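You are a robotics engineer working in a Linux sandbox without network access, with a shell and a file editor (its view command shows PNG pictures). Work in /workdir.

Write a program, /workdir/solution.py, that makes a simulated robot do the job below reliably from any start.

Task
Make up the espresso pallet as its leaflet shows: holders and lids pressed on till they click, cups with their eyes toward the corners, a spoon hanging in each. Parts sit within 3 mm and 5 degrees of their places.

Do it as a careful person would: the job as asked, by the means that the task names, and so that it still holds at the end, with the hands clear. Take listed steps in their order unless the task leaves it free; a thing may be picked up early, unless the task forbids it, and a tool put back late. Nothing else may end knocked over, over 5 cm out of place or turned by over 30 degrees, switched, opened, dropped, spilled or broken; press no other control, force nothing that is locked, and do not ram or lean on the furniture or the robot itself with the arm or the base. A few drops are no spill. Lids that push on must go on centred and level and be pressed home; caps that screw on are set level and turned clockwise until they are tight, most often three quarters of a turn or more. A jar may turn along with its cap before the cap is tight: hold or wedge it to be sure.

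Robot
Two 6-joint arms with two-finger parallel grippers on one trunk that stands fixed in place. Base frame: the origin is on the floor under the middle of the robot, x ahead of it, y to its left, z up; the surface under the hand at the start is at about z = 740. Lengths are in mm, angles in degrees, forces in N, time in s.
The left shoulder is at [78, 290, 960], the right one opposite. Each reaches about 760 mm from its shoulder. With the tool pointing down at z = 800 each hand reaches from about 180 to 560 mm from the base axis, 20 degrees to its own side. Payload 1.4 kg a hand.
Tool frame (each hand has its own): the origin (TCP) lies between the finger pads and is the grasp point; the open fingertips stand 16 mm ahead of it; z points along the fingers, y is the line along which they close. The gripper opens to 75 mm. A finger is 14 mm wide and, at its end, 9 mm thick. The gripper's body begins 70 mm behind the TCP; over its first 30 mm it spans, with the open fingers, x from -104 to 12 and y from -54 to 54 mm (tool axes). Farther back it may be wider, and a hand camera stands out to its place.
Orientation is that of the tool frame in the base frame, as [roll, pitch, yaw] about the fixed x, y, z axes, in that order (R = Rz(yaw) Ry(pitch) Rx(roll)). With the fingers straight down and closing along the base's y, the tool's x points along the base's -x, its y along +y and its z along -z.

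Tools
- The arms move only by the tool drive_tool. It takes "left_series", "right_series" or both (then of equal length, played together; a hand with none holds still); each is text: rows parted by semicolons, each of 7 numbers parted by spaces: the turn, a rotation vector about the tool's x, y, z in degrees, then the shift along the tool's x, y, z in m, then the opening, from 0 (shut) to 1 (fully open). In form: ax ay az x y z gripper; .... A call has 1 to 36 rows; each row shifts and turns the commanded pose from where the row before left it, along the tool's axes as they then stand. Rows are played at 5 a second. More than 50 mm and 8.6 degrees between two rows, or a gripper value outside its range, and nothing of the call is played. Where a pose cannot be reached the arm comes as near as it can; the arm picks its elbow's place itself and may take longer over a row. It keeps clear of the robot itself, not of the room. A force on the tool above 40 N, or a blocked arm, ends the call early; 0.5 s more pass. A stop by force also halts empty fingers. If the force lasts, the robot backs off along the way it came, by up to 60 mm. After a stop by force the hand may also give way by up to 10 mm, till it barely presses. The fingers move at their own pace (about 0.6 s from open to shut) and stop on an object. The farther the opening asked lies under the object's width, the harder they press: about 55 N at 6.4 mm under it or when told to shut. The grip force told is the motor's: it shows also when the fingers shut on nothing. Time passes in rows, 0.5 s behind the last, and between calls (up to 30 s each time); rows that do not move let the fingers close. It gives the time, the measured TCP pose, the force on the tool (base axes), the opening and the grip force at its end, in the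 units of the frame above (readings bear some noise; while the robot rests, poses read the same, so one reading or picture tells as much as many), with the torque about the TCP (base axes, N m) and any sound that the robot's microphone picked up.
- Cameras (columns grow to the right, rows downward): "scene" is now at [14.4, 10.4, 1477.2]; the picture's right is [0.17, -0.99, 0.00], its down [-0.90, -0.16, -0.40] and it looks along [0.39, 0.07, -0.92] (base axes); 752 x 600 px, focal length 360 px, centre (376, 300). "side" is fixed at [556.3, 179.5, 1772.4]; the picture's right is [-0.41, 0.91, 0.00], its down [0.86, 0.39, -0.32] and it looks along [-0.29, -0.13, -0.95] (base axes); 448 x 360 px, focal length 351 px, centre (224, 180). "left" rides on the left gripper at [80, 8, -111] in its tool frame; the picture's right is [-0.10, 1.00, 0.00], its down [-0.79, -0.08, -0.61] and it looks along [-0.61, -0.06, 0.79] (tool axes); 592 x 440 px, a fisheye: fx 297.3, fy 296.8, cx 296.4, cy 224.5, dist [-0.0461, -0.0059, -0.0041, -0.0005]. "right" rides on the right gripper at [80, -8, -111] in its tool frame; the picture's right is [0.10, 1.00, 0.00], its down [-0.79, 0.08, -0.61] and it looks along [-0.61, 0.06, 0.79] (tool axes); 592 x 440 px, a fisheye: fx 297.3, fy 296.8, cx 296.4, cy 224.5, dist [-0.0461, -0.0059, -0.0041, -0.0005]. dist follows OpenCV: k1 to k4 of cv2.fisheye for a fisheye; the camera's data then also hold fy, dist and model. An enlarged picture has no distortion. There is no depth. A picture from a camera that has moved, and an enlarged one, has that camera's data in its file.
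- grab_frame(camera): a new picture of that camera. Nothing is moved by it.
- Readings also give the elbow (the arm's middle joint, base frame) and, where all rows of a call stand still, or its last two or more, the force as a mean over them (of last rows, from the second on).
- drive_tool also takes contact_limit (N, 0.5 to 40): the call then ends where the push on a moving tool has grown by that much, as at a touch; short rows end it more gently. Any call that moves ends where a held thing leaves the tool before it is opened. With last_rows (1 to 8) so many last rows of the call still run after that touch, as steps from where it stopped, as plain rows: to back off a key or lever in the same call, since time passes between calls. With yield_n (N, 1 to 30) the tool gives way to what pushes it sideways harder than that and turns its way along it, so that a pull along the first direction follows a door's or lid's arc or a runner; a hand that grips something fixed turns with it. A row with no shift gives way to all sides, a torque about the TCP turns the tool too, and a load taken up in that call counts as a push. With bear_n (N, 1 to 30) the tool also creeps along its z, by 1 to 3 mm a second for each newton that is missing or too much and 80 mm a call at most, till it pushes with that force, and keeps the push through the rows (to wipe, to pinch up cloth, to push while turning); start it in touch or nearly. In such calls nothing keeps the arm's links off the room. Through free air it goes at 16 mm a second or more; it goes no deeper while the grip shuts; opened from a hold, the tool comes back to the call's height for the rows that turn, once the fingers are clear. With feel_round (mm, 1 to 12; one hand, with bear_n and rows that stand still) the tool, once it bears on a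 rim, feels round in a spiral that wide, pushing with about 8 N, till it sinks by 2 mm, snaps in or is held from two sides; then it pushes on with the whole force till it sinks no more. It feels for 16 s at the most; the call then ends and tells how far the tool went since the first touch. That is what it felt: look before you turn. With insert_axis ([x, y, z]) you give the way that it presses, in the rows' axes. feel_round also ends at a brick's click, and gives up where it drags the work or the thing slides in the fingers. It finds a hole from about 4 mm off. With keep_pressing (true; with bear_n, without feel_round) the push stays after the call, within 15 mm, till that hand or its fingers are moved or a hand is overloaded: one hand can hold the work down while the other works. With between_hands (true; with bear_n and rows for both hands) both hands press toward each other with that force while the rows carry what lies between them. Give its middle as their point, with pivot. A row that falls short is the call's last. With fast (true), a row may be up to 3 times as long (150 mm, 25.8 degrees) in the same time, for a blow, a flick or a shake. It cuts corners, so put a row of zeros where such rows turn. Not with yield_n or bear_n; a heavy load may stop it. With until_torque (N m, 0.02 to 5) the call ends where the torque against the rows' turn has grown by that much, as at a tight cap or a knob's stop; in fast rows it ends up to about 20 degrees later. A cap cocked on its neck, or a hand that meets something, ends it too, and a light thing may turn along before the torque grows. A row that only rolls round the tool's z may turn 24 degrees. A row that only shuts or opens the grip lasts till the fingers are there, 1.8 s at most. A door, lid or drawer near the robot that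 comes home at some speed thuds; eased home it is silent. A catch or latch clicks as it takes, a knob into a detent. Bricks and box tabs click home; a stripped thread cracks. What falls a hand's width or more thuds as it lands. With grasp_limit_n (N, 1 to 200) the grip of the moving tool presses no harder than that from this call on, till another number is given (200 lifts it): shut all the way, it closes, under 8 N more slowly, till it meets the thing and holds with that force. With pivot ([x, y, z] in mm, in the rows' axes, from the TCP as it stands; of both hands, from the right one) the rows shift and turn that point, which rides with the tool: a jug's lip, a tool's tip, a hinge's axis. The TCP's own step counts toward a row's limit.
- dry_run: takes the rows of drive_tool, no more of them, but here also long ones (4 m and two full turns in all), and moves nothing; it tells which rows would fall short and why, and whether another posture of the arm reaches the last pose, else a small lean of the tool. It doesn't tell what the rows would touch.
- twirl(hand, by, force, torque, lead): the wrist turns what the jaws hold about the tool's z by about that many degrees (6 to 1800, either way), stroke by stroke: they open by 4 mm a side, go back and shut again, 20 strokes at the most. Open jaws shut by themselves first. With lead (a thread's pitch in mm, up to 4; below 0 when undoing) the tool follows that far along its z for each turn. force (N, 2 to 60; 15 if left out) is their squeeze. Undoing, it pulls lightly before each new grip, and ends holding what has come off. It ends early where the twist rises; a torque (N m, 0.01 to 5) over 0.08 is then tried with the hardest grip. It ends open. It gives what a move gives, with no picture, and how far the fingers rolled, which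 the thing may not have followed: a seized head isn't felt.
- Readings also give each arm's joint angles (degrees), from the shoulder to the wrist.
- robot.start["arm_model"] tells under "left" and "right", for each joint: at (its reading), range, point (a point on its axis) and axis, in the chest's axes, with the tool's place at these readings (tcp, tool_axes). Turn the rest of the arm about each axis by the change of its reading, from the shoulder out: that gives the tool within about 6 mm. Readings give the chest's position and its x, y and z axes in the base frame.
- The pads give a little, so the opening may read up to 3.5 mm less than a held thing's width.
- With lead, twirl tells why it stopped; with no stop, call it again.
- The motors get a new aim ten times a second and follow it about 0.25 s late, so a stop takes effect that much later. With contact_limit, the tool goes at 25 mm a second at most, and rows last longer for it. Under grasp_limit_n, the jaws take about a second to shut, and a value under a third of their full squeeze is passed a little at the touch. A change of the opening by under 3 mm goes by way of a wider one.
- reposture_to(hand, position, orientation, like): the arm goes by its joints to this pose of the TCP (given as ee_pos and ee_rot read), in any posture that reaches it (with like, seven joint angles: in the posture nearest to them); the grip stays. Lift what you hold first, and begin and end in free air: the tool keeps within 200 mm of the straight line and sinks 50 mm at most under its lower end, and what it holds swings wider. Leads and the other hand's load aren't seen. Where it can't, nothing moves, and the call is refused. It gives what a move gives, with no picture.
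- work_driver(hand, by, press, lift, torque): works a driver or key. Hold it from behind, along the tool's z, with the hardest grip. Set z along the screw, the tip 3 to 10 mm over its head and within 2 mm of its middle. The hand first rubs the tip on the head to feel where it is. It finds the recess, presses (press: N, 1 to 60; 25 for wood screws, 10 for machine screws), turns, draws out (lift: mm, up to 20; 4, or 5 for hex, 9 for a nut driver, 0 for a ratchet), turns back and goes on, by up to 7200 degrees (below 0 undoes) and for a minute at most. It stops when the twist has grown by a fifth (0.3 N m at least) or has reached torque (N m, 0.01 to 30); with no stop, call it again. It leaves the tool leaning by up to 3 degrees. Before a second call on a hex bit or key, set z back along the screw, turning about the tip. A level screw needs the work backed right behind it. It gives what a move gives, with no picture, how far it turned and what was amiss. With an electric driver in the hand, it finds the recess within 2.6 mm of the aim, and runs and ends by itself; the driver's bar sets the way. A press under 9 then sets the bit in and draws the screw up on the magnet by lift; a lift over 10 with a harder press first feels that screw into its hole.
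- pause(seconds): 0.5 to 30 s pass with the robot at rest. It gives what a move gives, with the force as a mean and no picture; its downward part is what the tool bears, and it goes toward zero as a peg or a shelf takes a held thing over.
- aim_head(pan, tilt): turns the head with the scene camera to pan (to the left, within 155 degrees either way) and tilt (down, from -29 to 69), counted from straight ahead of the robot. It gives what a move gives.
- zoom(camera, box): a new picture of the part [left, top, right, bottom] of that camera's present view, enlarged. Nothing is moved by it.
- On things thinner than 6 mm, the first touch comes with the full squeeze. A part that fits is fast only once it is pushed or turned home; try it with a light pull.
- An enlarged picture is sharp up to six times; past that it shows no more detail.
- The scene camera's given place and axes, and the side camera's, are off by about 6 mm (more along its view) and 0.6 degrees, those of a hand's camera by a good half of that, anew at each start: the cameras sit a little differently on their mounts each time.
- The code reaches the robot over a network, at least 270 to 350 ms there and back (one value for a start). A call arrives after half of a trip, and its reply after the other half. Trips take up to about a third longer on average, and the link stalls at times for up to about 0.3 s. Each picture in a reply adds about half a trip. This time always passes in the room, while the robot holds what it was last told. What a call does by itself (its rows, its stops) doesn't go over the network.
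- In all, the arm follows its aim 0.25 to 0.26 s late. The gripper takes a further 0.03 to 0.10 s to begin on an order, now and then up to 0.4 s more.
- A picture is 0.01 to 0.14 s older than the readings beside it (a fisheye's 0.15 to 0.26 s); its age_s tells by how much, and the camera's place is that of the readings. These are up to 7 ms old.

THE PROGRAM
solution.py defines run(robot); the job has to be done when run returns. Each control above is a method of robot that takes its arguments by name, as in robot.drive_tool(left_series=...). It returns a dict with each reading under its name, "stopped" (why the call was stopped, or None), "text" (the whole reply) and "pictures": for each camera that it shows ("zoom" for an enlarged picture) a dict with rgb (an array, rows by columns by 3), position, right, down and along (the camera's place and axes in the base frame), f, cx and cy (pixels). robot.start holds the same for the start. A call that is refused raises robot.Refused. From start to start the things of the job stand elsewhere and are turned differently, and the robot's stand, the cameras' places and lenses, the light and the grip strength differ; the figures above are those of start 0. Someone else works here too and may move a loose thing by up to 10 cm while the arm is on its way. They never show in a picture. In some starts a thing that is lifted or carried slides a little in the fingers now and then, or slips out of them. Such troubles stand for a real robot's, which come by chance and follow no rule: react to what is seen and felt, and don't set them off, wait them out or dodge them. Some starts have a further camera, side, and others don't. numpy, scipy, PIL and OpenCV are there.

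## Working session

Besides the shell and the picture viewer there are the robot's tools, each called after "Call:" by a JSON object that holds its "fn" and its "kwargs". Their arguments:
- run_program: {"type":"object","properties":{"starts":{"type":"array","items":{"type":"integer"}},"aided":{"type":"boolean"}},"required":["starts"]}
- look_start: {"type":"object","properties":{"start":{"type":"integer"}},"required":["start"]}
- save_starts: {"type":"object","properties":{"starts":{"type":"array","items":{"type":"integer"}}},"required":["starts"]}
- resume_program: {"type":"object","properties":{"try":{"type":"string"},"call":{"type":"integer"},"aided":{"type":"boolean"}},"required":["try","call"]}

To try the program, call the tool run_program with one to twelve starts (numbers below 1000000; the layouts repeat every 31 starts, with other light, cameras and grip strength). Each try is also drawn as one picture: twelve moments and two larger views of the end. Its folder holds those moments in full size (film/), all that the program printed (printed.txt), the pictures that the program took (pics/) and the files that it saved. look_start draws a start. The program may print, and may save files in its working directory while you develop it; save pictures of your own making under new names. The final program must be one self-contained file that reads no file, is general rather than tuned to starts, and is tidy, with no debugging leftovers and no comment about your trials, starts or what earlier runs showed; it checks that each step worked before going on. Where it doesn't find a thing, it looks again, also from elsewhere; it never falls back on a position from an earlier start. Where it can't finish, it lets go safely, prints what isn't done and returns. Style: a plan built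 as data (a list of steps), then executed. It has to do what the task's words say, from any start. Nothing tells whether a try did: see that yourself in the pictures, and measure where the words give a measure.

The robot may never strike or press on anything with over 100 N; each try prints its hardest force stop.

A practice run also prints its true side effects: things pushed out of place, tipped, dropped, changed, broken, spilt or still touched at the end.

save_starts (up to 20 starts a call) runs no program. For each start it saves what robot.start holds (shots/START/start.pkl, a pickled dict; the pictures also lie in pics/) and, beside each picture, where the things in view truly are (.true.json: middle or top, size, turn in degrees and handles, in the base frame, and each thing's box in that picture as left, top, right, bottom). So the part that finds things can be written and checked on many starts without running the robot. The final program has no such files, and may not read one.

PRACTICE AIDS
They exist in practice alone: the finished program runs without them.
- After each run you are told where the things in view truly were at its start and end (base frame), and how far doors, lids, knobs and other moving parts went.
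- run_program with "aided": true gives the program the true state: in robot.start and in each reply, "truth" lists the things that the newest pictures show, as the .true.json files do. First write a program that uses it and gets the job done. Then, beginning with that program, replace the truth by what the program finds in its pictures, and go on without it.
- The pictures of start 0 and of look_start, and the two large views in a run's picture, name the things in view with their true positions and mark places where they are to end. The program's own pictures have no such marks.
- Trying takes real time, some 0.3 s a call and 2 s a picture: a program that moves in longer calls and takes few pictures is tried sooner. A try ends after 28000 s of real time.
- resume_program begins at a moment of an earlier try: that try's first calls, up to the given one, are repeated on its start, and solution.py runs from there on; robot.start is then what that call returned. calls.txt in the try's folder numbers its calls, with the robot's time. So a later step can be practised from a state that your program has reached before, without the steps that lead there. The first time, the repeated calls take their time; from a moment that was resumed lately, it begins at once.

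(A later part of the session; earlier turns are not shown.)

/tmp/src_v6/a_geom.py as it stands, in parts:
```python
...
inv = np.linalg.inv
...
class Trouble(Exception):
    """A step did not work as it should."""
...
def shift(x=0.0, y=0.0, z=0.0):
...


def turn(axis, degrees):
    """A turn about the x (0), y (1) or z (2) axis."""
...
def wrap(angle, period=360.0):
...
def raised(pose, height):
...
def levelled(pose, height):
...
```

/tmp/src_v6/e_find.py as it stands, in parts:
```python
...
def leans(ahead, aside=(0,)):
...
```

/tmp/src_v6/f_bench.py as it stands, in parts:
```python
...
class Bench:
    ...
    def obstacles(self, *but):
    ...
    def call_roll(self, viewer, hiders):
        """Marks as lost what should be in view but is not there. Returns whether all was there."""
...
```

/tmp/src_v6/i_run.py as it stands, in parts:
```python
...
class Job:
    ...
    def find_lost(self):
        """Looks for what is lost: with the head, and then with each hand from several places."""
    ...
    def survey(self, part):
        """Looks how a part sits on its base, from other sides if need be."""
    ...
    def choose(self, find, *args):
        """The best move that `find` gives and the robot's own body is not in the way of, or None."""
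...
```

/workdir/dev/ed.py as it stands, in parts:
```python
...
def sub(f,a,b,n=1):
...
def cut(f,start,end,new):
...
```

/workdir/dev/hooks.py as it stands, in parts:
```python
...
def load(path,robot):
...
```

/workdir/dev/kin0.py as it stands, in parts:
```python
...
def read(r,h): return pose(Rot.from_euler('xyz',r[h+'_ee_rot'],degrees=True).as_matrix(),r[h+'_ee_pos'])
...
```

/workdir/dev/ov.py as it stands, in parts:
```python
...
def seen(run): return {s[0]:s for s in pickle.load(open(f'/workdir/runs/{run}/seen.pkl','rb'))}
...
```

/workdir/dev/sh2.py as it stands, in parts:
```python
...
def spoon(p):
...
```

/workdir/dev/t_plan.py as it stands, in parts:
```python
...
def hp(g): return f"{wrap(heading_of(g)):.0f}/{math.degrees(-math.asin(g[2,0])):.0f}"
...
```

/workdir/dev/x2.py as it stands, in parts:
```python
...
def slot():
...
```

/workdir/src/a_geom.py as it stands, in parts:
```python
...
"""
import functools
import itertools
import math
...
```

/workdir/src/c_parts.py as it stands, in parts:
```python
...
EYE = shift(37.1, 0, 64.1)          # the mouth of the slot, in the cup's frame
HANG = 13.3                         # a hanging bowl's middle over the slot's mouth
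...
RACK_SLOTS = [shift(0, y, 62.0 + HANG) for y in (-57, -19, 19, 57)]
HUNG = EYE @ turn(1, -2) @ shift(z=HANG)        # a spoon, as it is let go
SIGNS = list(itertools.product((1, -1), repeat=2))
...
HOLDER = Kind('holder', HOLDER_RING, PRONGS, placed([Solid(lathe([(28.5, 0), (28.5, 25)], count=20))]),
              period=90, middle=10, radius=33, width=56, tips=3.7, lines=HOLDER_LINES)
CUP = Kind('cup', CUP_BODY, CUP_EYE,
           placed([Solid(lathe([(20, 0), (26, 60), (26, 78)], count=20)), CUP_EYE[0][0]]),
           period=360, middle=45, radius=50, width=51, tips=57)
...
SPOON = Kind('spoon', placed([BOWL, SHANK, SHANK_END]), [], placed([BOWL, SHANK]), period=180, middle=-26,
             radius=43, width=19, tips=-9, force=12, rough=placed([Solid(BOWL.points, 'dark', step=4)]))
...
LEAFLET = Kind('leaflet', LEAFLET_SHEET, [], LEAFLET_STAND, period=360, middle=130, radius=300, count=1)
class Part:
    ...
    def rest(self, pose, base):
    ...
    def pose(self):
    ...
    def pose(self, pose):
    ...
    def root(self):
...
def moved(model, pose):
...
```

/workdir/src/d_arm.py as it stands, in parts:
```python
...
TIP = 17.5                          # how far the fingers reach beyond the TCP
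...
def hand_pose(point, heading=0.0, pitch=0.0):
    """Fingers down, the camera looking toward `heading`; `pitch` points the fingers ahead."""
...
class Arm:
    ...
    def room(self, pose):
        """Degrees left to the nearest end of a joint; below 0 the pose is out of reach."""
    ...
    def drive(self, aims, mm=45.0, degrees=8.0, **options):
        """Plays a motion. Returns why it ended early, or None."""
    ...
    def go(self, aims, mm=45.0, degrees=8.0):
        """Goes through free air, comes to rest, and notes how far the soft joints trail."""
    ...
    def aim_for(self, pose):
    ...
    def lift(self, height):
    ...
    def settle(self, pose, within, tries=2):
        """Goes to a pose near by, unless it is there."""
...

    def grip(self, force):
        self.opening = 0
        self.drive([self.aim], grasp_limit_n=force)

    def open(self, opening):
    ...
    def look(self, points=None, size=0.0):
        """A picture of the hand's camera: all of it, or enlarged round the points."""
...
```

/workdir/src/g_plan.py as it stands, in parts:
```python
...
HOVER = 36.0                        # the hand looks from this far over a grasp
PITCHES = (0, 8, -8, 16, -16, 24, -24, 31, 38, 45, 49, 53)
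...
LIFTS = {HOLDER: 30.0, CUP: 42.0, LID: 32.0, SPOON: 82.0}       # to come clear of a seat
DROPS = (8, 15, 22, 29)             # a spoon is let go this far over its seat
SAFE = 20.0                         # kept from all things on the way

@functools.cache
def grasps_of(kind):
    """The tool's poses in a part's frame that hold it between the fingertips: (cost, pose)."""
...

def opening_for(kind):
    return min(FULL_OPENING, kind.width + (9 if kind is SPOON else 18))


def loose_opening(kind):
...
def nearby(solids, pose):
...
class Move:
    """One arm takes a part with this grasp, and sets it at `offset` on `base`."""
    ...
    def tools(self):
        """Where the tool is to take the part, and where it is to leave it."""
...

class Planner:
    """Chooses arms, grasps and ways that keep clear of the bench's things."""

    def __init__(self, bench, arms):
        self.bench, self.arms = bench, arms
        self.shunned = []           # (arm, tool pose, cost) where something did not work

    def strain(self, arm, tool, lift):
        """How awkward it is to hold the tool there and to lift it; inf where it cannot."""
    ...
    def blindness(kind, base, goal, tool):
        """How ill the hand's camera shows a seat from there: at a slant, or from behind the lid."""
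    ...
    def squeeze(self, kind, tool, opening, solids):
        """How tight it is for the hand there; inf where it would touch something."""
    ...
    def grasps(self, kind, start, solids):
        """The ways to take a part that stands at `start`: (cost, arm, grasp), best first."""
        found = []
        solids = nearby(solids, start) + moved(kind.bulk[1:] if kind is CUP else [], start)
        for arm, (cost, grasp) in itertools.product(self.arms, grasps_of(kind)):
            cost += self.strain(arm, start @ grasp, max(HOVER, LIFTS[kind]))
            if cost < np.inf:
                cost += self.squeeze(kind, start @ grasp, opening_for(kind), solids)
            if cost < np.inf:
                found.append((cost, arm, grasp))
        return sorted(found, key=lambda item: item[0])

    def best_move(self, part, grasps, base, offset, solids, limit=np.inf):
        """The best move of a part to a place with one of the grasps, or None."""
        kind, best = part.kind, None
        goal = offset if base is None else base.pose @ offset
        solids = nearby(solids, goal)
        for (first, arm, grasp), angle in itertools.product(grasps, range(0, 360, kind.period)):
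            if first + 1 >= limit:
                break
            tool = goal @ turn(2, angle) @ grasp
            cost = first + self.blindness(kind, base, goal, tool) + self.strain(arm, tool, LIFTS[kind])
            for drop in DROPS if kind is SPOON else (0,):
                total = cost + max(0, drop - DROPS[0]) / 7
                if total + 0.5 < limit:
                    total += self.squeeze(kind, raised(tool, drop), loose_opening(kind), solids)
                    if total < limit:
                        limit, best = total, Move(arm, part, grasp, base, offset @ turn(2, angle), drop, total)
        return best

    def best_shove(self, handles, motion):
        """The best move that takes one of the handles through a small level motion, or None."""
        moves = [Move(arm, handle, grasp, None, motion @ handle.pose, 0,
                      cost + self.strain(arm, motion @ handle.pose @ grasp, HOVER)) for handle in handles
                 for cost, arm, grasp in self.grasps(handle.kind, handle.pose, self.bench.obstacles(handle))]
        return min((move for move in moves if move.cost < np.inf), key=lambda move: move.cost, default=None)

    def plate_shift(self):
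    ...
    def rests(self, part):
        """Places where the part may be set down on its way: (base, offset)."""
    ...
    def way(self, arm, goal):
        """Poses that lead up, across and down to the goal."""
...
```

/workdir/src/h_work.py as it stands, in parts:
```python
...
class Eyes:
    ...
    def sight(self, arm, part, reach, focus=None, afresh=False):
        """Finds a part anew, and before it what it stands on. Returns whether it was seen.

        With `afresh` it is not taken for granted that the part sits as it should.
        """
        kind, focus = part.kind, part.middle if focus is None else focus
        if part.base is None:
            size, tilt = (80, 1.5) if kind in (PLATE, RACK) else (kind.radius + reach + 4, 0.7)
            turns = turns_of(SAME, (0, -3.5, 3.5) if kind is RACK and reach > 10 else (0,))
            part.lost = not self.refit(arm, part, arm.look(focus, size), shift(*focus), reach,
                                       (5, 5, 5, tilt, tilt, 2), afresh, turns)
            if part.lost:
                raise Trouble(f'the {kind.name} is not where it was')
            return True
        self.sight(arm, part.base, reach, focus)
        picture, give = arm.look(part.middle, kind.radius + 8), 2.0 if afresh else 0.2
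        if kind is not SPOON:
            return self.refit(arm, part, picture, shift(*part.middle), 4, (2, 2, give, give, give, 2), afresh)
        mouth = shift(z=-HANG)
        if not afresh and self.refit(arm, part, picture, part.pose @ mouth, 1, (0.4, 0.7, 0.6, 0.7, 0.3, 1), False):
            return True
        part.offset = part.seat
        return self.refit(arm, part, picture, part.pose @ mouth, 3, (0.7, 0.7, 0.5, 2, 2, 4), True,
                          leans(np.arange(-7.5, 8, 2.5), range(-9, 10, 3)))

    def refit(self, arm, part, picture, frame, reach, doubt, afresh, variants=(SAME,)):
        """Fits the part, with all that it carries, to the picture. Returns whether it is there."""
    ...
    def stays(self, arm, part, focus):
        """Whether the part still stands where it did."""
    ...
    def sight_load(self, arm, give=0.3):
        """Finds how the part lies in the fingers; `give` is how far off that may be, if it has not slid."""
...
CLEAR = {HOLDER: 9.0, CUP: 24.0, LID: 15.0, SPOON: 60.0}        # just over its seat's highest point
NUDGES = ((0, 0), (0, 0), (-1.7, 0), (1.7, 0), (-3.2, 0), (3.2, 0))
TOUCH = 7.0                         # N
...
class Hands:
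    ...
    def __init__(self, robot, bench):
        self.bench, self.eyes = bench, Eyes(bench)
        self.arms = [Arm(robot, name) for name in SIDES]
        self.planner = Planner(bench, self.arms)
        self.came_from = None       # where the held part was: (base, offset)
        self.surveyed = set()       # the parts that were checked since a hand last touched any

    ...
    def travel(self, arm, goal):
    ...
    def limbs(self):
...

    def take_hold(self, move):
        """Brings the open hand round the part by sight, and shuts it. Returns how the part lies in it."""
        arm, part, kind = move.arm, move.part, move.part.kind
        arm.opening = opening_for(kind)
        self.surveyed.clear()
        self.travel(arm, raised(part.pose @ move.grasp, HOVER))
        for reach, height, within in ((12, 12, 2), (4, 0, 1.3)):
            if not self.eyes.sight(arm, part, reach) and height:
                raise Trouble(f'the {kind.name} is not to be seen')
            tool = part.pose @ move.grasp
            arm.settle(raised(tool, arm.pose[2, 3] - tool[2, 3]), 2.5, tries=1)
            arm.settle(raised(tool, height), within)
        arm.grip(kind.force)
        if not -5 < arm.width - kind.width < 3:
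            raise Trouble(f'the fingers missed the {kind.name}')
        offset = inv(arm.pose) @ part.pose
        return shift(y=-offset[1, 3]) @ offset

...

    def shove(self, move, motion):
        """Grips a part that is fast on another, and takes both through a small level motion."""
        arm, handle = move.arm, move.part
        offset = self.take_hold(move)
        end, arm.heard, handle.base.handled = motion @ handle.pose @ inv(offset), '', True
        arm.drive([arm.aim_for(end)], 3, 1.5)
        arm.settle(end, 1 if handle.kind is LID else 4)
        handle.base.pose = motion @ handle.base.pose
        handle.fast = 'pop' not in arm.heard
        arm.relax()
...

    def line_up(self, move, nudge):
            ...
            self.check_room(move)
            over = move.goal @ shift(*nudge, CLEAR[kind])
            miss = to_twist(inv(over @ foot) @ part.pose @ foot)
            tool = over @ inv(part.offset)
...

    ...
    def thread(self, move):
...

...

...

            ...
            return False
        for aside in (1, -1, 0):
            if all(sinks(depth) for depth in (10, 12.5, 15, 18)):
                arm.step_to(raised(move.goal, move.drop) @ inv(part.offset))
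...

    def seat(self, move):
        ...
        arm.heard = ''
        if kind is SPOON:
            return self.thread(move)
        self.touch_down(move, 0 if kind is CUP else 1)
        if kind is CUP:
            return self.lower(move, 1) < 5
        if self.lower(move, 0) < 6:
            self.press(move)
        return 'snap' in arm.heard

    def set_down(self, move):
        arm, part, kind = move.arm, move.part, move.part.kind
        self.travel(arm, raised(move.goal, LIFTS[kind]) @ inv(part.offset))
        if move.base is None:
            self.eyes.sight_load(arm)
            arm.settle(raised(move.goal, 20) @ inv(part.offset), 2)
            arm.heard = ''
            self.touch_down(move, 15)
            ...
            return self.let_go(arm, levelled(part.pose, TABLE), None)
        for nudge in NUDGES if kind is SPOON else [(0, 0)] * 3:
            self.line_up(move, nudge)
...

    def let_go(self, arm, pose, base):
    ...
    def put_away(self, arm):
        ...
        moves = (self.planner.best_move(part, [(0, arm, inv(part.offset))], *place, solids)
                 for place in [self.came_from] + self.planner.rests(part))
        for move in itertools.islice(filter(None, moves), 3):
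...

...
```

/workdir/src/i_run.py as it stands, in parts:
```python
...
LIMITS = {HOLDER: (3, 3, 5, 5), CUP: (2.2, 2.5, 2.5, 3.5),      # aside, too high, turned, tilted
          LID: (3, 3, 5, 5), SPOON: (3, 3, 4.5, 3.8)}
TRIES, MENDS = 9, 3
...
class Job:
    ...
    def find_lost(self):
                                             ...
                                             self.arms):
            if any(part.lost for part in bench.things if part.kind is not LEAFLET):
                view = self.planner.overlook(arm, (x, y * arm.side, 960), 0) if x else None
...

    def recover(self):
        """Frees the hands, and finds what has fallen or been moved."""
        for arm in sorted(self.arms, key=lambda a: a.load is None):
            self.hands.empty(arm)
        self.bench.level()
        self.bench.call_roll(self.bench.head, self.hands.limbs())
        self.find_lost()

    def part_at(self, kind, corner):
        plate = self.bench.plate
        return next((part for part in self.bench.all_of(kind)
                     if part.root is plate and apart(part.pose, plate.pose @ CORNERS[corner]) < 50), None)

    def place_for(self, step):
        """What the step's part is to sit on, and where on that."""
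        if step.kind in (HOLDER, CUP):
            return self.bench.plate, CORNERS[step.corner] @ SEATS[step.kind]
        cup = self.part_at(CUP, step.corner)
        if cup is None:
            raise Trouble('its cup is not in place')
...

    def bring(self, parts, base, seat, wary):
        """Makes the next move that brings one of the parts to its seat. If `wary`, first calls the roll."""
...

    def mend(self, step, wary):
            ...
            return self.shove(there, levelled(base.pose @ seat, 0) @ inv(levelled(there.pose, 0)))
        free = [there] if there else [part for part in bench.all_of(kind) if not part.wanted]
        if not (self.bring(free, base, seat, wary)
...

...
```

```bash
cd /workdir; cat dev/t_mock.py dev/t_plan.py dev/sm.sh; grep -n "^def \|^class \|    def " src/b_vision.py; sed -n '/^class Fit/,/^class Picture/p' src/b_vision.py; sed -n '/^def locate/,$p' src/b_vision.py
```

```text
# control-flow test: an ideal robot, no pictures
exec(open('/workdir/dev/lib.py').read())
import os,random
from scipy.spatial.transform import Rotation as Ro
os.makedirs('/tmp/mock',exist_ok=True); os.chdir('/tmp/mock')
n=int(sys.argv[1]); rnd=random.Random(int(sys.argv[2])); PT=float(sys.argv[3])
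class Mock(Mosaic):
    class Refused(Exception): pass
    def __init__(s,n):
        super().__init__(n); s.T={};s.w={};s.t=0
        for h in SIDES:
            r,p,y=s.start[h+'_ee_rot']; s.T[h]=standing(*s.start[h+'_ee_pos'],y)@turn(1,p)@turn(0,r); s.w[h]=75
    def reply(s,text=''):
        d={'stopped':None,'text':text,'t':s.t}
        for h,T in s.T.items():
            d.update({h+'_ee_pos':T[:3,3].tolist(),h+'_ee_rot':Ro.from_matrix(T[:3,:3]).as_euler('xyz',True).tolist(),h+'_grip_width':s.w[h],h+'_ft_force':[0,0,0],h+'_elbow':[100,300*SIDES[h],1200]})
        return d
    def pause(s,seconds): return s.reply()
    def dry_run(s,**k): return {'text':'ok'}
    def drive_tool(s,**k):
        h='left' if 'left_series' in k else 'right'; J=JOB[0]; arm=[a for a in J.arms if a.name==h][0]; text=''
        for row in k[h+'_series'].split(';'):
            v=np.array(row.split(),float); assert norm(v[3:6])<=.05 and norm(v[:3])<=8.6; s.T[h]=s.T[h]@from_twist(np.r_[v[3:6]*1000,v[:3]]); s.t+=.2
        if v[6]>0: s.w[h]=v[6]*75
        elif arm.load is None: s.w[h]=min(J.bench.parts,key=lambda p:norm(apply(p.pose,[0,0,p.kind.tips+14])-s.T[h][:3,3])).kind.width-1
        if arm.load and arm.load.kind in(HOLDER,LID) and 'contact_limit' in k: text='heard: snap'
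        return s.reply(text)
def prepare(J):
    B=J.bench; L=pickle.load(open(f'/workdir/mosaic/{n}.pkl','rb'))
    t=[t for t in truth(n) if 'plate' in t['name']][0]['centre']; d=shift(*(np.array(t[:2])-L[0][1][:2,3]))
    for nm,p in L:
        if nm!='spoon': next(q for q in B.things if q.lost and q.kind.name==nm).rest(d@p,None)
    B.learn_table()
    for a in J.arms: J.hands.park(a)
Job.prepare=prepare
def refit(s,arm,part,picture,frame,reach,doubt,afresh,variants=None):
    part.marks_seen=True
    if afresh and part.kind is SPOON: part.offset=part.seat@shift(z=-HANG)@turn(rnd.randrange(2),rnd.gauss(0,2.5))@shift(z=HANG)
    if afresh and part.kind is CUP and part.base: part.offset=part.offset@turn(2,rnd.gauss(0,1.6))
    return True
def sight_load(s,arm,give=0):
    if rnd.random()<PT: raise Trouble('mock trouble %d'%rnd.randrange(99))
Eyes.refit=refit; Eyes.sight_load=sight_load; Eyes.stays=lambda *a:True; Eyes.strays=lambda *a:0; Arm.look=lambda *a:None; Bench.call_roll=lambda *a:True
def search(s,*a):
    for p in s.things: p.lost=False
Bench.search=search; Head.look=lambda *a:None
exec(open('/workdir/dev/hooks.py').read()); save=lambda J:None
run(Mock(n))
exec(open('/workdir/dev/lib.py').read())
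def hp(g): return f"{wrap(heading_of(g)):.0f}/{math.degrees(-math.asin(g[2,0])):.0f}"
def az(p,v): return bearing(apply(inv(p.pose if p.kind is CUP else p.base.pose),apply(v,CAMERA_AT))-[37,0,0])
for n in map(int,sys.argv[1:]):
    F=Mosaic(n); J=Job(F); B=J.bench; Pn=J.planner; L=pickle.load(open(f'/workdir/mosaic/{n}.pkl','rb'))
    t=[t for t in truth(n) if 'plate' in t['name']][0]['centre']; d=shift(*(np.array(t[:2])-L[0][1][:2,3]))
    for nm,p in L:
        if nm!='spoon': next(q for q in B.things if q.lost and q.kind.name==nm).rest(d@p,None)
    B.learn_table()
    for a in J.arms: a.read=hand_pose((260,470*a.side,1000),20*a.side); a.reaches=lambda t:True
    t0=time.process_time(); plan=make_plan(B,Pn); out=f'{n}'; last=None
    for k,st in enumerate(plan[:26]):
        kind=st.kind
        if kind is PLATE:
            mo=Pn.plate_shift()
            if mo is not None:
                m=Pn.best_shove([p for p in B.parts if p.base is B.plate],mo); out+=f' SLIDE {mo[:2,3].round()} {m and (m.arm.name,hp(m.grasp),round(m.cost))}'; B.plate.pose=mo@B.plate.pose
            continue
        if kind is not last and k<19: out+=f' {time.process_time()-t0:.0f}s\n  {kind.name if k<18 else "check"}:'; t0=time.process_time(); last=kind
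        if k>=18:
            p=J.part_at(kind,st.corner)
            if p is None: out+=' MISSING'; continue
            if kind is CUP: m=Pn.best_shove([J.part_at(LID,st.corner)],SAME); out+=f' [tw {m and round(m.cost)}'
            else:
                m=Pn.next_move([p],*J.place_for(st)); out+=f' re {m.arm.name[0]}{hp(inv(p.base.pose)@m.tools()[1])}/{m.drop}({m.cost:.0f})' if m else ' re NONE'
                out+=' az '+','.join(f'{a.name[0]}{az(p,v):.0f}/{hp(v).split("/")[1]}' for a,v in itertools.islice(Pn.lookouts(J.arms,p),2))+']'
            continue
        for _ in range(3):
            if J.part_at(kind,st.corner): J.part_at(kind,st.corner).wanted=True; out+=';'; break
            base,off=J.place_for(st); m=J.choose(Pn.next_move,[p for p in B.all_of(kind) if not p.wanted],base,off)
            if not m: out+=' NONE'; break
            a=m.arm; out+=f' {a.name[0]}{hp(m.grasp)}'+(f'/{m.drop}' if m.drop>2 else '')+(f'H{wrap(heading_of(m.tools()[1])-yaw_of(m.base.pose)):.0f}{m.base.kind.name[0]}' if kind is SPOON else '')+f'({m.cost:.0f})'
            try:
                a.opening=a.width=opening_for(kind); T=raised(m.part.pose@m.grasp,HOVER); v=next(Pn.lookouts([a],m.part,heading_of(T)),None)
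                if v is None: out+='!V'
                else: Pn.way(a,v[1]); a.read=v[1]
                Pn.way(a,T); a.read=raised(m.part.pose@m.grasp,LIFTS[kind]); m.part.rest(raised(m.part.pose,LIFTS[kind]),a); a.load=m.part; a.opening=a.width=kind.width
                T=raised(m.goal,LIFTS[kind])@m.grasp; Pn.way(a,T); a.read=T; J.hands.check_room(m)
            except Trouble as e: out+='!'+str(e)[:12]
            a.load=None; m.part.rest(m.goal,m.base)
            if m.base and next(Pn.lookouts(J.arms,m.part),None) is None: out+='!v'
    print(out,f'{time.process_time()-t0:.0f}s',flush=True)
#!/bin/bash
# summary of runs
for d in "$@"; do echo "## $d"; grep -E '====|>>>>|!!|SLID|END|seat .*False|stays .*False' /workdir/runs/$d/log.txt | sed -E 's/choose ====/==/; s/(inspect|survey) >>>>/>>/; s/ base [a-z]+//; s/ cpu[0-9]+//; s/ fast (True|False)//; s/Trouble with the//' | grep -vE '>> (holder|lid) None|== .*(holder|cup|lid) .*cost [2-5]\.' | cut -c1-175; done
3:class Solid:
10:    def __init__(self, points, cue=None, blend=None, step=2.0, flat=False):
20:    def outline(self, eye):
36:    def crossing(self, eye, points, margin):
48:    def distance(self, points):
52:def lathe(profile, x=0.0, y=0.0, count=61):
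59:def box(xs, ys, zs):
63:def placed(solids, pose=np.eye(4)):
67:def balls_round(model):
73:def sample(image, pixels):
78:def silent(model):
88:class Fit:
95:    def confirms(self, expected):
101:class Picture:
104:    def __init__(self, data):
115:    def bent(self, angle):
118:    def project(self, points):
128:    def on_level(self, pixels, z):
139:    def shows(self, pixels, margin=3):
146:    def scale_at(self, point):
151:    def green(colours):
156:    def blue(colours):
160:    def unshaded(colours):
164:    def contrast(self, inner, outer, cues):
175:    def outline(self, model, pose, hiders=()):
202:    def in_front(self, hiders, points):
211:    def normals(self, pose, points, along, insides):
218:    def blank(self, solid):
224:    def grain(self, blur):
235:    def scan(self, model, pose, offsets, hiders=(), gap=1.5, samples=110):
257:    def edges(self, pixels, normals, cues, reach):
274:    def fit(self, model, guess, doubt, hiders=(), reach=4.0, frame=None):
283:        def pose_at(t):
class Fit:
    """A pose found in a picture. `score` is the share of the outline in view that matched."""
    pose: np.ndarray
    score: float = 0.0
    matched: int = 0
    spread: np.ndarray = field(default_factory=lambda: np.full(6, np.inf))

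    def confirms(self, expected):
        """Whether the thing is there; a long outline just where it was expected may match less well."""
        least = 0.36 if self.matched > 90 and apart(self.pose, expected) < 7 else 0.5
        return self.score > least and self.matched >= 16


class Picture:
```

```bash
cd /workdir; cp -r src /tmp/src_v7; cat dev/ed.py; cat > /tmp/e1.py <<'E'
exec(open('/workdir/dev/ed.py').read())
sub('c_parts',"HUNG = EYE @ turn(1, -2) @ shift(z=HANG)        # a spoon, as it is let go","HUNG = EYE @ shift(z=HANG)          # a spoon, in the cup's frame")
# planner
sub('g_plan',"DROPS = (8, 15, 22, 29)             # a spoon is let go this far over its seat","DROPS = (8, 15, 22, 29, 46)         # a spoon is let go this far over its seat\nASTRIDE = (15.0, 27.0)              # the opening round a spoon's top: across its flat, across its edges")
cut('g_plan',"@functools.cache\ndef grasps_of","def opening_for",'''def tips_at(height, heading, pitch):
    """The tool with the lower corner of its fingertips on the z axis, at that height."""
    return hand_pose((0, 0, height), heading, pitch) @ shift(-1 - 8 * math.sin(math.radians(pitch)), 0, -TIP)


@functools.cache
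def grasps_of(kind):
    """The tool's poses in a part's frame that hold it between the fingertips: (cost, pose)."""
    grasps = []
    for heading, pitch in itertools.product(range(0, 360, 180 if kind is SPOON else 15), PITCHES):
        cost, tool = abs(pitch - 4) / 14, hand_pose((0, 0, 0), heading, pitch)
        if kind is SPOON:
            grasps += [(cost + aside ** 2 / 2, tool @ shift(aside, 0, -TIP - kind.tips)) for aside in (0, -2, 2)]
        elif {CUP: abs(wrap(heading, 180)) <= 45, HOLDER: abs(wrap(heading, 90)) != 30}.get(kind, True):
            grasps.append((cost + 3 * (kind is CUP and abs(wrap(heading)) < 90), tips_at(kind.tips, heading, pitch)))
    return grasps


def lean_of(spoon, upright):
    """How far a spoon's top leans toward the x and the y of that pose."""
    return np.degrees(np.arcsin(spoon.pose[:3, 2] @ upright[:3, :2]))


''')
sub('g_plan','''            cost += self.strain(arm, start @ grasp, max(HOVER, LIFTS[kind]))
            if cost < np.inf:
''','''            cost += self.strain(arm, levelled(start, start[2, 3]) @ grasp, max(HOVER, LIFTS[kind]))
            if cost < np.inf and arm.room(start @ grasp) > 2:
''')
sub('g_plan','''                cost += self.squeeze(kind, start @ grasp, opening_for(kind), solids)
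            if cost < np.inf:
                found.append((cost, arm, grasp))
        return sorted(found, key=lambda item: item[0])''','''                found.append((cost + self.squeeze(kind, start @ grasp, opening_for(kind), solids), arm, grasp))
        return sorted((item for item in found if item[0] < np.inf), key=lambda item: item[0])''')
cut('g_plan',"            tool = goal @ turn(2, angle) @ grasp\n","    def best_shove",'''            seated = goal @ turn(2, angle) @ grasp
            for drop in DROPS if kind is SPOON else (0,):
                tool = raised(seated, drop)
                cost = first + self.blindness(kind, base, goal, tool) + max(0, drop - DROPS[0]) / 7
                if cost + 1 < limit:
                    cost += self.strain(arm, tool, LIFTS[kind] - drop)
                if cost + 1 < limit:
                    cost += self.squeeze(kind, tool, loose_opening(kind), solids)
                    if cost < limit:
                        limit, best = cost, Move(arm, part, grasp, base, offset @ turn(2, angle), drop, cost)
        return best

    def best_straddle(self, spoon, axis):
        """The best pose astride a hanging spoon's top, the fingers closing along that axis, as a move."""
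        goal, solids, moves = spoon.base.pose @ HUNG, nearby(self.bench.obstacles(spoon), spoon.pose), []
        for arm, heading, pitch in itertools.product(self.arms, (0, 180) if axis else (90, -90), PITCHES):
            grasp = tips_at(8.5, heading, pitch)
            cost = abs(pitch - 12) / 14 + 6 * (heading == 0) + self.strain(arm, goal @ grasp, HOVER)
            if cost < np.inf:
                cost += self.squeeze(SPOON, goal @ grasp, ASTRIDE[axis], solids)
            moves.append(Move(arm, spoon, grasp, spoon.base, HUNG, 0, cost))
        return cheapest(moves)

''')
sub('g_plan',"        return min((move for move in moves if move.cost < np.inf), key=lambda move: move.cost, default=None)\n","        return cheapest(moves)\n")
sub('g_plan','''class Planner:''','''def cheapest(moves):
    return min((move for move in moves if move.cost < np.inf), key=lambda move: move.cost, default=None)


class Planner:''')
# eyes
cut('h_work',"        picture, give = arm.look(part.middle, kind.radius + 8), 2.0 if afresh else 0.2\n","    def refit",'''        if kind is SPOON:
            return self.sight_spoon(arm, part, afresh)
        give = 2.0 if afresh else 0.2
        return self.refit(arm, part, arm.look(part.middle, kind.radius + 8), shift(*part.middle), 4,
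                          (2, 2, give, give, give, 2), afresh)

    def sight_spoon(self, arm, part, afresh):
        """Finds how a spoon leans in its slot. Returns whether it was seen."""
        picture, mouth = arm.look(part.middle, SPOON.radius + 8), shift(z=-HANG)
        if not afresh and self.refit(arm, part, picture, part.pose @ mouth, 1, (0.4, 0.7, 0.6, 0.7, 0.3, 1), False):
            return True
        part.offset = part.seat
        return self.refit(arm, part, picture, part.pose @ mouth, 3, (0.7, 0.7, 0.5, 2, 2, 4), True,
                          leans(np.arange(-7.5, 8, 2.5), range(-9, 10, 3)))

''')
sub('h_work',"NUDGES = ((0, 0), (0, 0), (-1.7, 0), (1.7, 0), (-3.2, 0), (3.2, 0))","NUDGES = (0, 0, 1.2, -1.2, 2.2)     # outward from a slot's middle, try by try\nFLANKING = (5.5, 18.5)              # the opening that just leaves a spoon's top free")
sub('h_work',"        self.came_from = None       # where the held part was: (base, offset)\n","        self.ends = []              # where the part last picked was, and was to go: (base, offset)\n")
cut('h_work',"    def take_hold","    def shove",'''    def reach_round(self, move, opening):
        """Brings the open hand round the part, by sight."""
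        arm, part = move.arm, move.part
        arm.opening = opening
        self.surveyed.clear()
        self.travel(arm, raised(part.pose @ move.grasp, HOVER))
        for reach, height, within in ((12, 12, 2), (4, 0, 1.3)):
            if not self.eyes.sight(arm, part, reach) and height:
                raise Trouble(f'the {part.kind.name} is not to be seen')
            tool = part.pose @ move.grasp
            arm.settle(raised(tool, arm.pose[2, 3] - tool[2, 3]), 2.5, tries=1)
            arm.settle(raised(tool, height), within)

    def take_hold(self, move):
        """Grips the part. Returns how it lies in the hand."""
        arm, part, kind = move.arm, move.part, move.part.kind
        self.reach_round(move, opening_for(kind))
        arm.grip(kind.force)
        if not -5 < arm.width - kind.width < 3:
            raise Trouble(f'the fingers missed the {kind.name}')
        offset = inv(arm.pose) @ part.pose
        return shift(y=-offset[1, 3]) @ offset

    def pick(self, move):
        arm, part, kind, base = move.arm, move.part, move.part.kind, move.part.base
        offset = self.take_hold(move)
        self.ends = [(base, part.seat if base else part.offset), (move.base, move.offset)]
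        start = base.pose @ part.seat if kind is SPOON else part.pose
        tool = start @ inv(offset) if kind is SPOON else arm.pose
        part.base, part.offset, part.handled, arm.load = arm, offset, True, part
        arm.go([arm.aim_for(raised(tool, height)) for height in (3, LIFTS[kind])], 11, 4)
        if base and not self.eyes.stays(arm, base, start[:3, 3]):
            arm.drive([arm.aim_for(tool)], 5, contact_limit=20)
            self.let_go(arm, start, base)
            raise Trouble(f'the {kind.name} does not come out of the {base.kind.name}')
        self.eyes.sight_load(arm, 1 if kind is SPOON else 3)

    def straighten(self, move, axis):
        """Flanks a hanging spoon's top with the fingers, and eases it over till it no longer leans along that axis."""
        arm, part = move.arm, move.part
        self.reach_round(replace(move, grasp=self.upright_grasp(move)), ASTRIDE[axis])
        arm.settle(move.tools()[1], 0.8)
        arm.open(FLANKING[axis])
        for _ in range(8):
            lean = lean_of(part, move.goal)[axis] if self.eyes.sight_spoon(arm, part, True) else 0
            if abs(lean) < 1.4:
                break
            arm.drive([shift(*move.goal[:3, axis] * np.clip(-0.35 * lean, -1, 1)) @ arm.aim], 0.5)
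        arm.open(ASTRIDE[axis])
        arm.lift(HOVER)

'''.replace("        self.reach_round(replace(move, grasp=self.upright_grasp(move)), ASTRIDE[axis])\n        arm.settle(move.tools()[1], 0.8)\n","        self.reach_round(arm, part, ASTRIDE[axis], lambda: move.tools()[1])\n")
 .replace('''    def reach_round(self, move, opening):
        """Brings the open hand round the part, by sight."""
        arm, part = move.arm, move.part
''','''    def reach_round(self, arm, part, opening, target):
        """Brings the open hand round the part by sight; `target` tells where the tool is to be."""
''').replace("raised(part.pose @ move.grasp, HOVER))\n        for reach","raised(target(), HOVER))\n        for reach").replace("            tool = part.pose @ move.grasp\n","            tool = target()\n").replace("self.reach_round(move, opening_for(kind))","self.reach_round(arm, part, opening_for(kind), lambda: move.tools()[0])"))
sub('h_work',"            over = move.goal @ shift(*nudge, CLEAR[kind])\n","            over = shift(*move.base.pose[:3, 0] * nudge) @ move.goal @ shift(z=CLEAR[kind])\n")
sub('h_work',"for nudge in NUDGES if kind is SPOON else [(0, 0)] * 3:","for nudge in NUDGES if kind is SPOON else (0, 0, 0):")
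sub('h_work',"for place in [self.came_from] + self.planner.rests(part))","for place in self.ends[:1] + self.planner.rests(part))")
sub('h_work',"        for aside in (1, -1, 0):\n            if all(sinks","        for aside in (1, -1, 0) if move.drop < DROPS[-1] else ():\n            if all(sinks")
# job
sub('i_run',"SPOON: (3, 3, 4.5, 3.8)}","SPOON: (3, 3, 5.5, 3.3)}")
sub('i_run',"if any(part.lost for part in bench.things if part.kind is not LEAFLET):","if any(part.lost for part in bench.things if part.kind not in (LEAFLET, SPOON)):")
sub('i_run','''        self.bench.call_roll(self.bench.head, self.hands.limbs())
        self.find_lost()
''','''        self.bench.call_roll(self.bench.head, self.hands.limbs())
        self.find_lost()
        for part in dropped:
            self.find_hanging(part)

    def find_hanging(self, spoon):
        """Looks whether a spoon that has left the fingers has slid into a slot at either end of its way."""
        for base, seat in self.hands.ends:
            if spoon.lost and not base.root.lost:
                spoon.seat = seat
                spoon.rest(base.pose @ seat, base)
                with contextlib.suppress(Trouble):
                    self.survey(spoon)
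''')
sub('i_run','''        """Frees the hands, and finds what has fallen or been moved."""
''','''        """Frees the hands, and finds what has fallen or been moved."""
        spoons = [arm.load for arm in self.arms if arm.load and arm.load.kind is SPOON]
''')
sub('i_run',"        for part in dropped:\n            self.find_hanging(part)","        for spoon in spoons:\n            self.find_hanging(spoon)")
sub('a_geom',"import functools\n","import contextlib\nimport functools\n")
sub('i_run','''        free = [there] if there''','''        if there and kind is SPOON and self.straighten(there):
            return None
        free = [there] if there''')
sub('i_run','''    def bring(self''','''    def straighten(self, spoon):
        """Sets a hanging spoon upright. Returns whether it leant, and a hand could get there."""
        lean = abs(lean_of(spoon, spoon.base.pose))
        axis = int(lean[0] < max(1.8, 0.5 * lean[1]))
        move = self.choose(self.planner.best_straddle, spoon, axis) if lean[axis] > 1.8 else None
        if move:
            self.planner.shunned.append((move.arm, move.tools()[1], 0.3))
            self.hands.straighten(move, axis)
        return move is not None

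    def bring(self''')
E
python3 /tmp/e1.py; grep -n "replace" src/*.py | head; sed -n '/def reach_round/,/def shove/p' src/h_work.py
```

```text
import re
def sub(f,a,b,n=1):
    p='/workdir/'+(f if '/' in f else 'src/'+f); s=open(p).read()
    assert s.count(a)>=1, (f,a[:60])
    assert n!=1 or s.count(a)==1,(f,'many',a[:60])
    open(p,'w').write(s.replace(a,b))
def cut(f,start,end,new):
    p='/workdir/'+(f if '/' in f else 'src/'+f); s=open(p).read()
    i=s.index(start); j=s.index(end,i+1) if end else len(s)
    open(p,'w').write(s[:i]+new+s[j:])
src/a_geom.py:11:from dataclasses import dataclass, field, replaceTraceback (most recent call last):
  File "/tmp/e1.py", line 2, in <module>
    sub('c_parts',"HUNG = EYE @ turn(1, -2) @ shift(z=HANG)        # a spoon, as it is let go","HUNG = EYE @ shift(z=HANG)          # a spoon, in the cup's frame")
    ~~~^^^^^^^^^^^^^^^^^^^^^^^^^^^^^^^^^^^^^^^^^^^^^^^^^^^^^^^^^^^^^^^^^^^^^^^^^^^^^^^^^^^^^^^^^^^^^^^^^^^^^^^^^^^^^^^^^^^^^^^^^^^^^^^^^^^^^^^^^^^^^^^^^^^^^^^^^^^^
  File "<string>", line 3, in sub
FileNotFoundError: [Errno 2] No such file or directory: '/workdir/src/c_parts'
```

```bash
cd /workdir; sed -i "s|else 'src/'+f)|else 'src/'+f+('' if f.endswith('.py') else '.py'))|" dev/ed.py; cp dev/ed.py /tmp/ed.py; python3 /tmp/e1.py; sed -i 's/from dataclasses import dataclass, field, replace/from dataclasses import dataclass, field/' src/a_geom.py; grep -n "replace(" src/*.py; sed -n '/def reach_round/,/def shove/p' src/h_work.py; sed -n '/def thread/,/def seat/p' src/h_work.py
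```

```text
    def reach_round(self, arm, part, opening, target):
        """Brings the open hand round the part by sight; `target` tells where the tool is to be."""
        arm.opening = opening
        self.surveyed.clear()
        self.travel(arm, raised(target(), HOVER))
        for reach, height, within in ((12, 12, 2), (4, 0, 1.3)):
            if not self.eyes.sight(arm, part, reach) and height:
                raise Trouble(f'the {part.kind.name} is not to be seen')
            tool = target()
            arm.settle(raised(tool, arm.pose[2, 3] - tool[2, 3]), 2.5, tries=1)
            arm.settle(raised(tool, height), within)

    def take_hold(self, move):
        """Grips the part. Returns how it lies in the hand."""
        arm, part, kind = move.arm, move.part, move.part.kind
        self.reach_round(arm, part, opening_for(kind), lambda: move.tools()[0])
        arm.grip(kind.force)
        if not -5 < arm.width - kind.width < 3:
            raise Trouble(f'the fingers missed the {kind.name}')
        offset = inv(arm.pose) @ part.pose
        return shift(y=-offset[1, 3]) @ offset

    def pick(self, move):
        arm, part, kind, base = move.arm, move.part, move.part.kind, move.part.base
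        offset = self.take_hold(move)
        self.ends = [(base, part.seat if base else part.offset), (move.base, move.offset)]
        start = base.pose @ part.seat if kind is SPOON else part.pose
        tool = start @ inv(offset) if kind is SPOON else arm.pose
        part.base, part.offset, part.handled, arm.load = arm, offset, True, part
        arm.go([arm.aim_for(raised(tool, height)) for height in (3, LIFTS[kind])], 11, 4)
        if base and not self.eyes.stays(arm, base, start[:3, 3]):
            arm.drive([arm.aim_for(tool)], 5, contact_limit=20)
            self.let_go(arm, start, base)
            raise Trouble(f'the {kind.name} does not come out of the {base.kind.name}')
        self.eyes.sight_load(arm, 1 if kind is SPOON else 3)

    def straighten(self, move, axis):
        """Flanks a hanging spoon's top with the fingers, and eases it over till it no longer leans along that axis."""
        arm, part = move.arm, move.part
        self.reach_round(arm, part, ASTRIDE[axis], lambda: move.tools()[1])
        arm.open(FLANKING[axis])
        for _ in range(8):
            lean = lean_of(part, move.goal)[axis] if self.eyes.sight_spoon(arm, part, True) else 0
            if abs(lean) < 1.4:
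                break
            arm.drive([shift(*move.goal[:3, axis] * np.clip(-0.35 * lean, -1, 1)) @ arm.aim], 0.5)
        arm.open(ASTRIDE[axis])
        arm.lift(HOVER)

    def shove(self, move, motion):
    def thread(self, move):
        """Feels a spoon's tip into its slot, looks whether it went in, and lowers it on.

        A tip that misses the slot tips the light cup long before a force shows, so the lid is watched.
        """
        arm, part = move.arm, move.part
        lids = [other for other in self.bench.group_of(move.base) if other.kind is LID]

        def sinks(depth):
            end = SPOON_TIP - HANG - depth
            return self.lower(move, end, 1.7) < end + 2.5 and all(self.eyes.strays(arm, lid) < 3 for lid in lids)

        if not all(sinks(depth) for depth in (0.8, 2.5, 4.5, 7.5)):
            return False
        for aside in (1, -1, 0) if move.drop < DROPS[-1] else ():
            if all(sinks(depth) for depth in (10, 12.5, 15, 18)):
                arm.step_to(raised(move.goal, move.drop) @ inv(part.offset))
                break
            arm.step_to(move.goal @ shift(0, aside, SPOON_TIP - HANG - 7) @ inv(part.offset))
        return True

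    def seat(self, move):
```

```bash
cd /workdir; cat > /tmp/e2.py <<'E'
exec(open('/workdir/dev/ed.py').read())
sub('d_arm','''    def grip(self, force):
        self.opening = 0
''','''    def grip(self, force, opening=0.0):
        self.opening = opening
''')
sub('h_work',"        arm.open(FLANKING[axis])\n","        arm.grip(4, FLANKING[axis])\n")
sub('dev/t_plan.py',"""                out+=' az '""","""                for ax in (0,1):
                    m=Pn.best_straddle(p,ax); out+=f' S{m.arm.name[0]}{hp(m.grasp)}({m.cost:.0f})' if m else ' SNONE'
                out+=' az '""")
E
python3 /tmp/e2.py; cat dev/lib.py | head -20; export OMP_NUM_THREADS=1 OPENBLAS_NUM_THREADS=1; (timeout 560 python3 dev/t_plan.py 0 1 2 3 4 5 > /tmp/p1.txt 2>&1 &) ; timeout 560 python3 dev/t_plan.py 6 7 8 9 10 11 > /tmp/p2.txt 2>&1; sleep 15; cat /tmp/p1.txt /tmp/p2.txt | grep -vE "^  (holder|cup|lid)"
```

```text
import sys,pickle,glob,json,time; sys.path.insert(0,'/workdir/dev')
from mont import mont
for _f in sorted(glob.glob('/workdir/src/[a-z]_*.py')): exec(compile(open(_f).read(),_f,'exec'))
np.set_printoptions(precision=2,suppress=True,linewidth=170)
def draw(P,model,pose,hiders=(),up=1,im=None,col=(255,0,0),rad=14):
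    if im is None: im=cv2.resize(P.image.clip(0,255).astype(np.uint8),None,fx=up,fy=up,interpolation=cv2.INTER_CUBIC)
    pts=P.outline(model,pose,hiders)[0]
    for q in P.project(apply(pose,pts)): cv2.circle(im,tuple(int(round(((v+.5)*up-.5)*16)) for v in q),rad,col,-1,cv2.LINE_AA,4)
    return im
def crop(P,im,X,size,up=1,out=440,flip=True):
    c=(P.project(np.array(X,float))+.5)*up; w=size*P.scale_at(np.array(X,float))*up/2
    M=np.array([[out/2/w,0,out/2-c[0]*out/2/w],[0,out/2/w,out/2-c[1]*out/2/w]]); im=cv2.warpAffine(im,M,(out,out),flags=cv2.INTER_LINEAR)
    return im[::-1,::-1] if flip else im
class Fake:
    def __init__(s,n): s.start=pickle.load(open(f'/workdir/shots/{n}/start.pkl','rb'))
def truth(n):
    seen={}
    for f in glob.glob(f'/workdir/shots/{n}/pics/*.true.json'):
        for t in json.load(open(f))['things']: seen[(t['name'],tuple(t['centre']))]=t
    return list(seen.values())
0 2s
  spoon: r0/-0/8H180c(7); r0/8/15H-180c(6); l0/31/15H-180c(9); r0/8/15H180c(7); 5s
  check: [tw 2 re l-180/8/15(7) Sr-90/16(3) Sl-180/16(2) az l-45/25,l-0/25] [tw 2 re r-180/8/15(7) Sl90/8(3) Sr-180/16(2) az r45/25,r-0/25] [tw 2 re l-180/-0/8(7) Sl-90/8(3) Sl-180/8(2) az l45/25,l0/12] [tw 2 re r-180/-0/8(7) Sr90/8(3) Sr-180/8(2) az r-45/25,r0/12] 6s
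1 1s
  spoon: r0/16/15H180c(6) l0/16/8H0c(16); l0/53/8H-180c(9); r0/16/15H180c(6) l-180/8/8H-0c(10); r0/16/15H180c(6); 7s
  check: [tw 3 re l0/24/8(17) Sr90/24(4) Sl0/16(8) az r-45/25,r30/-10] [tw 2 re l-180/8/15(7) Sl-90/8(3) Sl-180/16(2) az l45/25,l-45/25] [tw 3 re l0/8/8(12) Sl-90/16(4) Sl-180/-24(6) az l60/25,l15/-10] [tw 2 re l-180/-0/8(7) Sl90/8(3) Sr-180/16(2) az r45/25,r0/25] 4s
2 1s
  spoon: r0/31/15H180c(7) l-180/16/8H0c(12); l0/49/15H-180c(9); r0/31/15H180c(7) l-180/8/8H-0c(9); r0/38/15H180c(7); 7s
  check: [tw 3 re l0/16/8(12) Sr90/31(4) Sl0/16(8) az r-60/25,l75/-10] [tw 2 re l-180/8/15(7) Sl-90/8(3) Sl-180/16(2) az l45/25,l-45/25] [tw 3 re l-0/8/8(10) Sl-90/16(3) Sl-180/-16(5) az l45/25,l-0/-10] [tw 2 re l-180/-0/8(7) Sl90/8(3) Sr-180/16(2) az r45/25,r-45/25] 4s
3 1s
  spoon: r0/16/15H180c(6) l-180/8/8H0c(8); l0/31/15H-180c(11); r0/16/15H180c(6) l-180/8/8H-0c(8); r0/24/15H180c(7); 8s
  check: [tw 2 re l0/8/8(8) Sr90/16(4) Sr-180/8(3) az r-45/25,r30/-10] [tw 2 re l-180/8/15(7) Sl-90/8(3) Sl-180/16(2) az l45/25,l-45/25] [tw 2 re l-180/0/8(8) Sl-90/8(3) Sl-180/-0(4) az l45/25,l-0/-0] [tw 2 re l-180/8/15(7) Sl90/8(3) Sr-180/16(2) az r45/25,r0/25] 5s
4 1s
  spoon: r0/38/15H180c(7) l-180/8/8H-0c(9); r0/45/8H180c(8) l-180/16/8H0c(12); l0/49/15H-180c(9); r0/45/8H180c(8); 7s
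  check: [tw 2 re l-0/8/8(9) Sl-90/16(3) Sl-180/-24(7) az l60/25,l15/-0] [tw 3 re l-0/16/8(12) Sl90/16(4) Sl0/16(8) az r-45/40,r-90/40] [tw 2 re l-180/8/15(7) Sl-90/8(3) Sl-180/16(2) az l45/25,l0/25] [tw 2 re l-180/0/8(7) Sl90/8(3) Sl-180/16(2) az r45/25,r-0/25] 4s
5 2s
  spoon: r0/8/15H-180c(6) l0/8/15H180c(8); NONE r0/8/15H180c(6); r0/8/15H-180c(6); 5s
  check: [tw 3 re l-180/8/15(8) Sl-90/16(3) Sl-180/16(2) az l45/25,l0/25] [tw 3 MISSING [tw 3 re r-180/8/15(8) Sr90/16(3) Sr-180/16(2) az r-45/25,r-0/25] [tw 3 re r-180/8/15(8) Sr-90/8(3) Sr-180/16(2) az r45/25,r0/25] 3s
6 2s
  spoon: r0/16/15H180c(6) l-180/16/8H0c(12); l0/38/15H-180c(8); r0/24/15H180c(7) l-180/-0/8H-0c(9); r0/31/15H180c(7); 6s
  check: [tw 3 re l0/16/8(12) Sr90/24(4) Sl0/16(8) az r-45/25,r30/-10] [tw 2 re l-180/8/15(7) Sl-90/8(3) Sl-180/16(2) az l45/25,l-45/25] [tw 2 re l-0/8/8(9) Sl-90/8(3) Sl-180/-16(5) az l45/25,l-0/-10] [tw 2 re l-180/0/8(7) Sl90/8(3) Sr-180/16(2) az r45/25,r0/25] 5s
7 2s
  spoon: r0/16/15H180c(6) l-180/8/8H0c(8); l0/31/15H-180c(10); r0/16/15H180c(6) l-180/8/8H-0c(8); r0/16/15H180c(6); 7s
  check: [tw 2 re l0/8/8(8) Sl90/8(3) Sr-180/16(4) az r-45/25,r30/-10] [tw 2 re l-180/8/15(7) Sl-90/8(3) Sl-180/16(2) az l45/25,l-45/25] [tw 2 re l0/0/8(8) Sl-90/8(3) Sl-180/-8(4) az l45/25,l-0/-0] [tw 2 re l-180/8/15(7) Sl90/8(3) Sr-180/16(2) az r45/25,r0/25] 5s
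8 2s
  spoon: r0/8/15H180c(6) l-180/24/8H0c(18); l0/38/15H-180c(8); r0/16/15H180c(6) l-180/-0/8H180c(8); r0/16/15H180c(6); 7s
  check: [tw 3 re l0/24/8(17) Sr90/16(4) Sr-180/-24(7) az r-45/25,r15/-10] [tw 2 re l-180/8/15(7) Sl-90/8(3) Sl-180/16(2) az l-45/25,r45/25] [tw 3 re l180/8/15(10) Sl-90/16(3) Sl-180/-0(4) az l45/25,l0/-0] [tw 2 re r-180/8/15(7) Sl90/8(3) Sr-180/16(2) az r45/25,r-45/25] 5s
9 1s
  spoon: r0/8/15H-180c(7); l0/24/15H-180c(9); r0/8/15H180c(6) l0/8/8H-0c(9); r0/16/15H180c(6); 6s
  check: [tw 2 re l0/8/8(8) Sr90/16(3) Sr-180/16(2) az r-45/25,r0/25] [tw 2 re l-180/8/15(7) Sl-90/8(3) Sl-180/16(2) az l45/25,l-45/25] [tw 2 re l0/0/8(8) Sl-90/8(3) Sl-180/-8(4) az l45/25,l-0/-0] [tw 2 re r-180/8/15(7) Sl90/8(3) Sr-180/16(2) az r45/25,r0/25] 5s
10 1s
  spoon: r0/31/15H-180c(7) l-180/16/8H-0c(13); r0/38/15H-180c(8) l-180/-0/8H180c(7); r0/45/8H-180c(8); NONE 6s
  check: [tw 3 re l0/16/8(13) Sr90/16(4) Sr-180/8(4) az r-45/25,r15/-10] [tw 2 re l-180/8/15(7) Sl-90/8(3) Sl-180/16(2) az l45/25,l-0/25] [tw 2 re l-180/0/8(7) Sl90/8(3) Sr-180/16(2) az r45/25,r-0/25] [tw 2 MISSING 4s
11 1s
  spoon: r0/31/15H180c(7) l0/16/8H0c(17); r0/31/15H180c(7) l-180/-0/8H-180c(7); r0/31/15H180c(7) l-180/-0/8H180c(8); r0/31/15H180c(7); 8s
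  check: [tw 3 re l0/24/8(17) Sr90/31(4) Sl0/24(8) az r-45/40,r-90/25] [tw 2 re l-180/8/15(7) Sl-90/8(3) Sl-180/16(2) az l-45/25,r45/40] [tw 3 re l0/8/8(10) Sl-90/16(3) Sl-180/-8(4) az l45/25,l0/-0] [tw 2 re l180/0/8(7) Sl90/8(3) Sr-180/16(2) az r-45/25,r45/25] 6s
```

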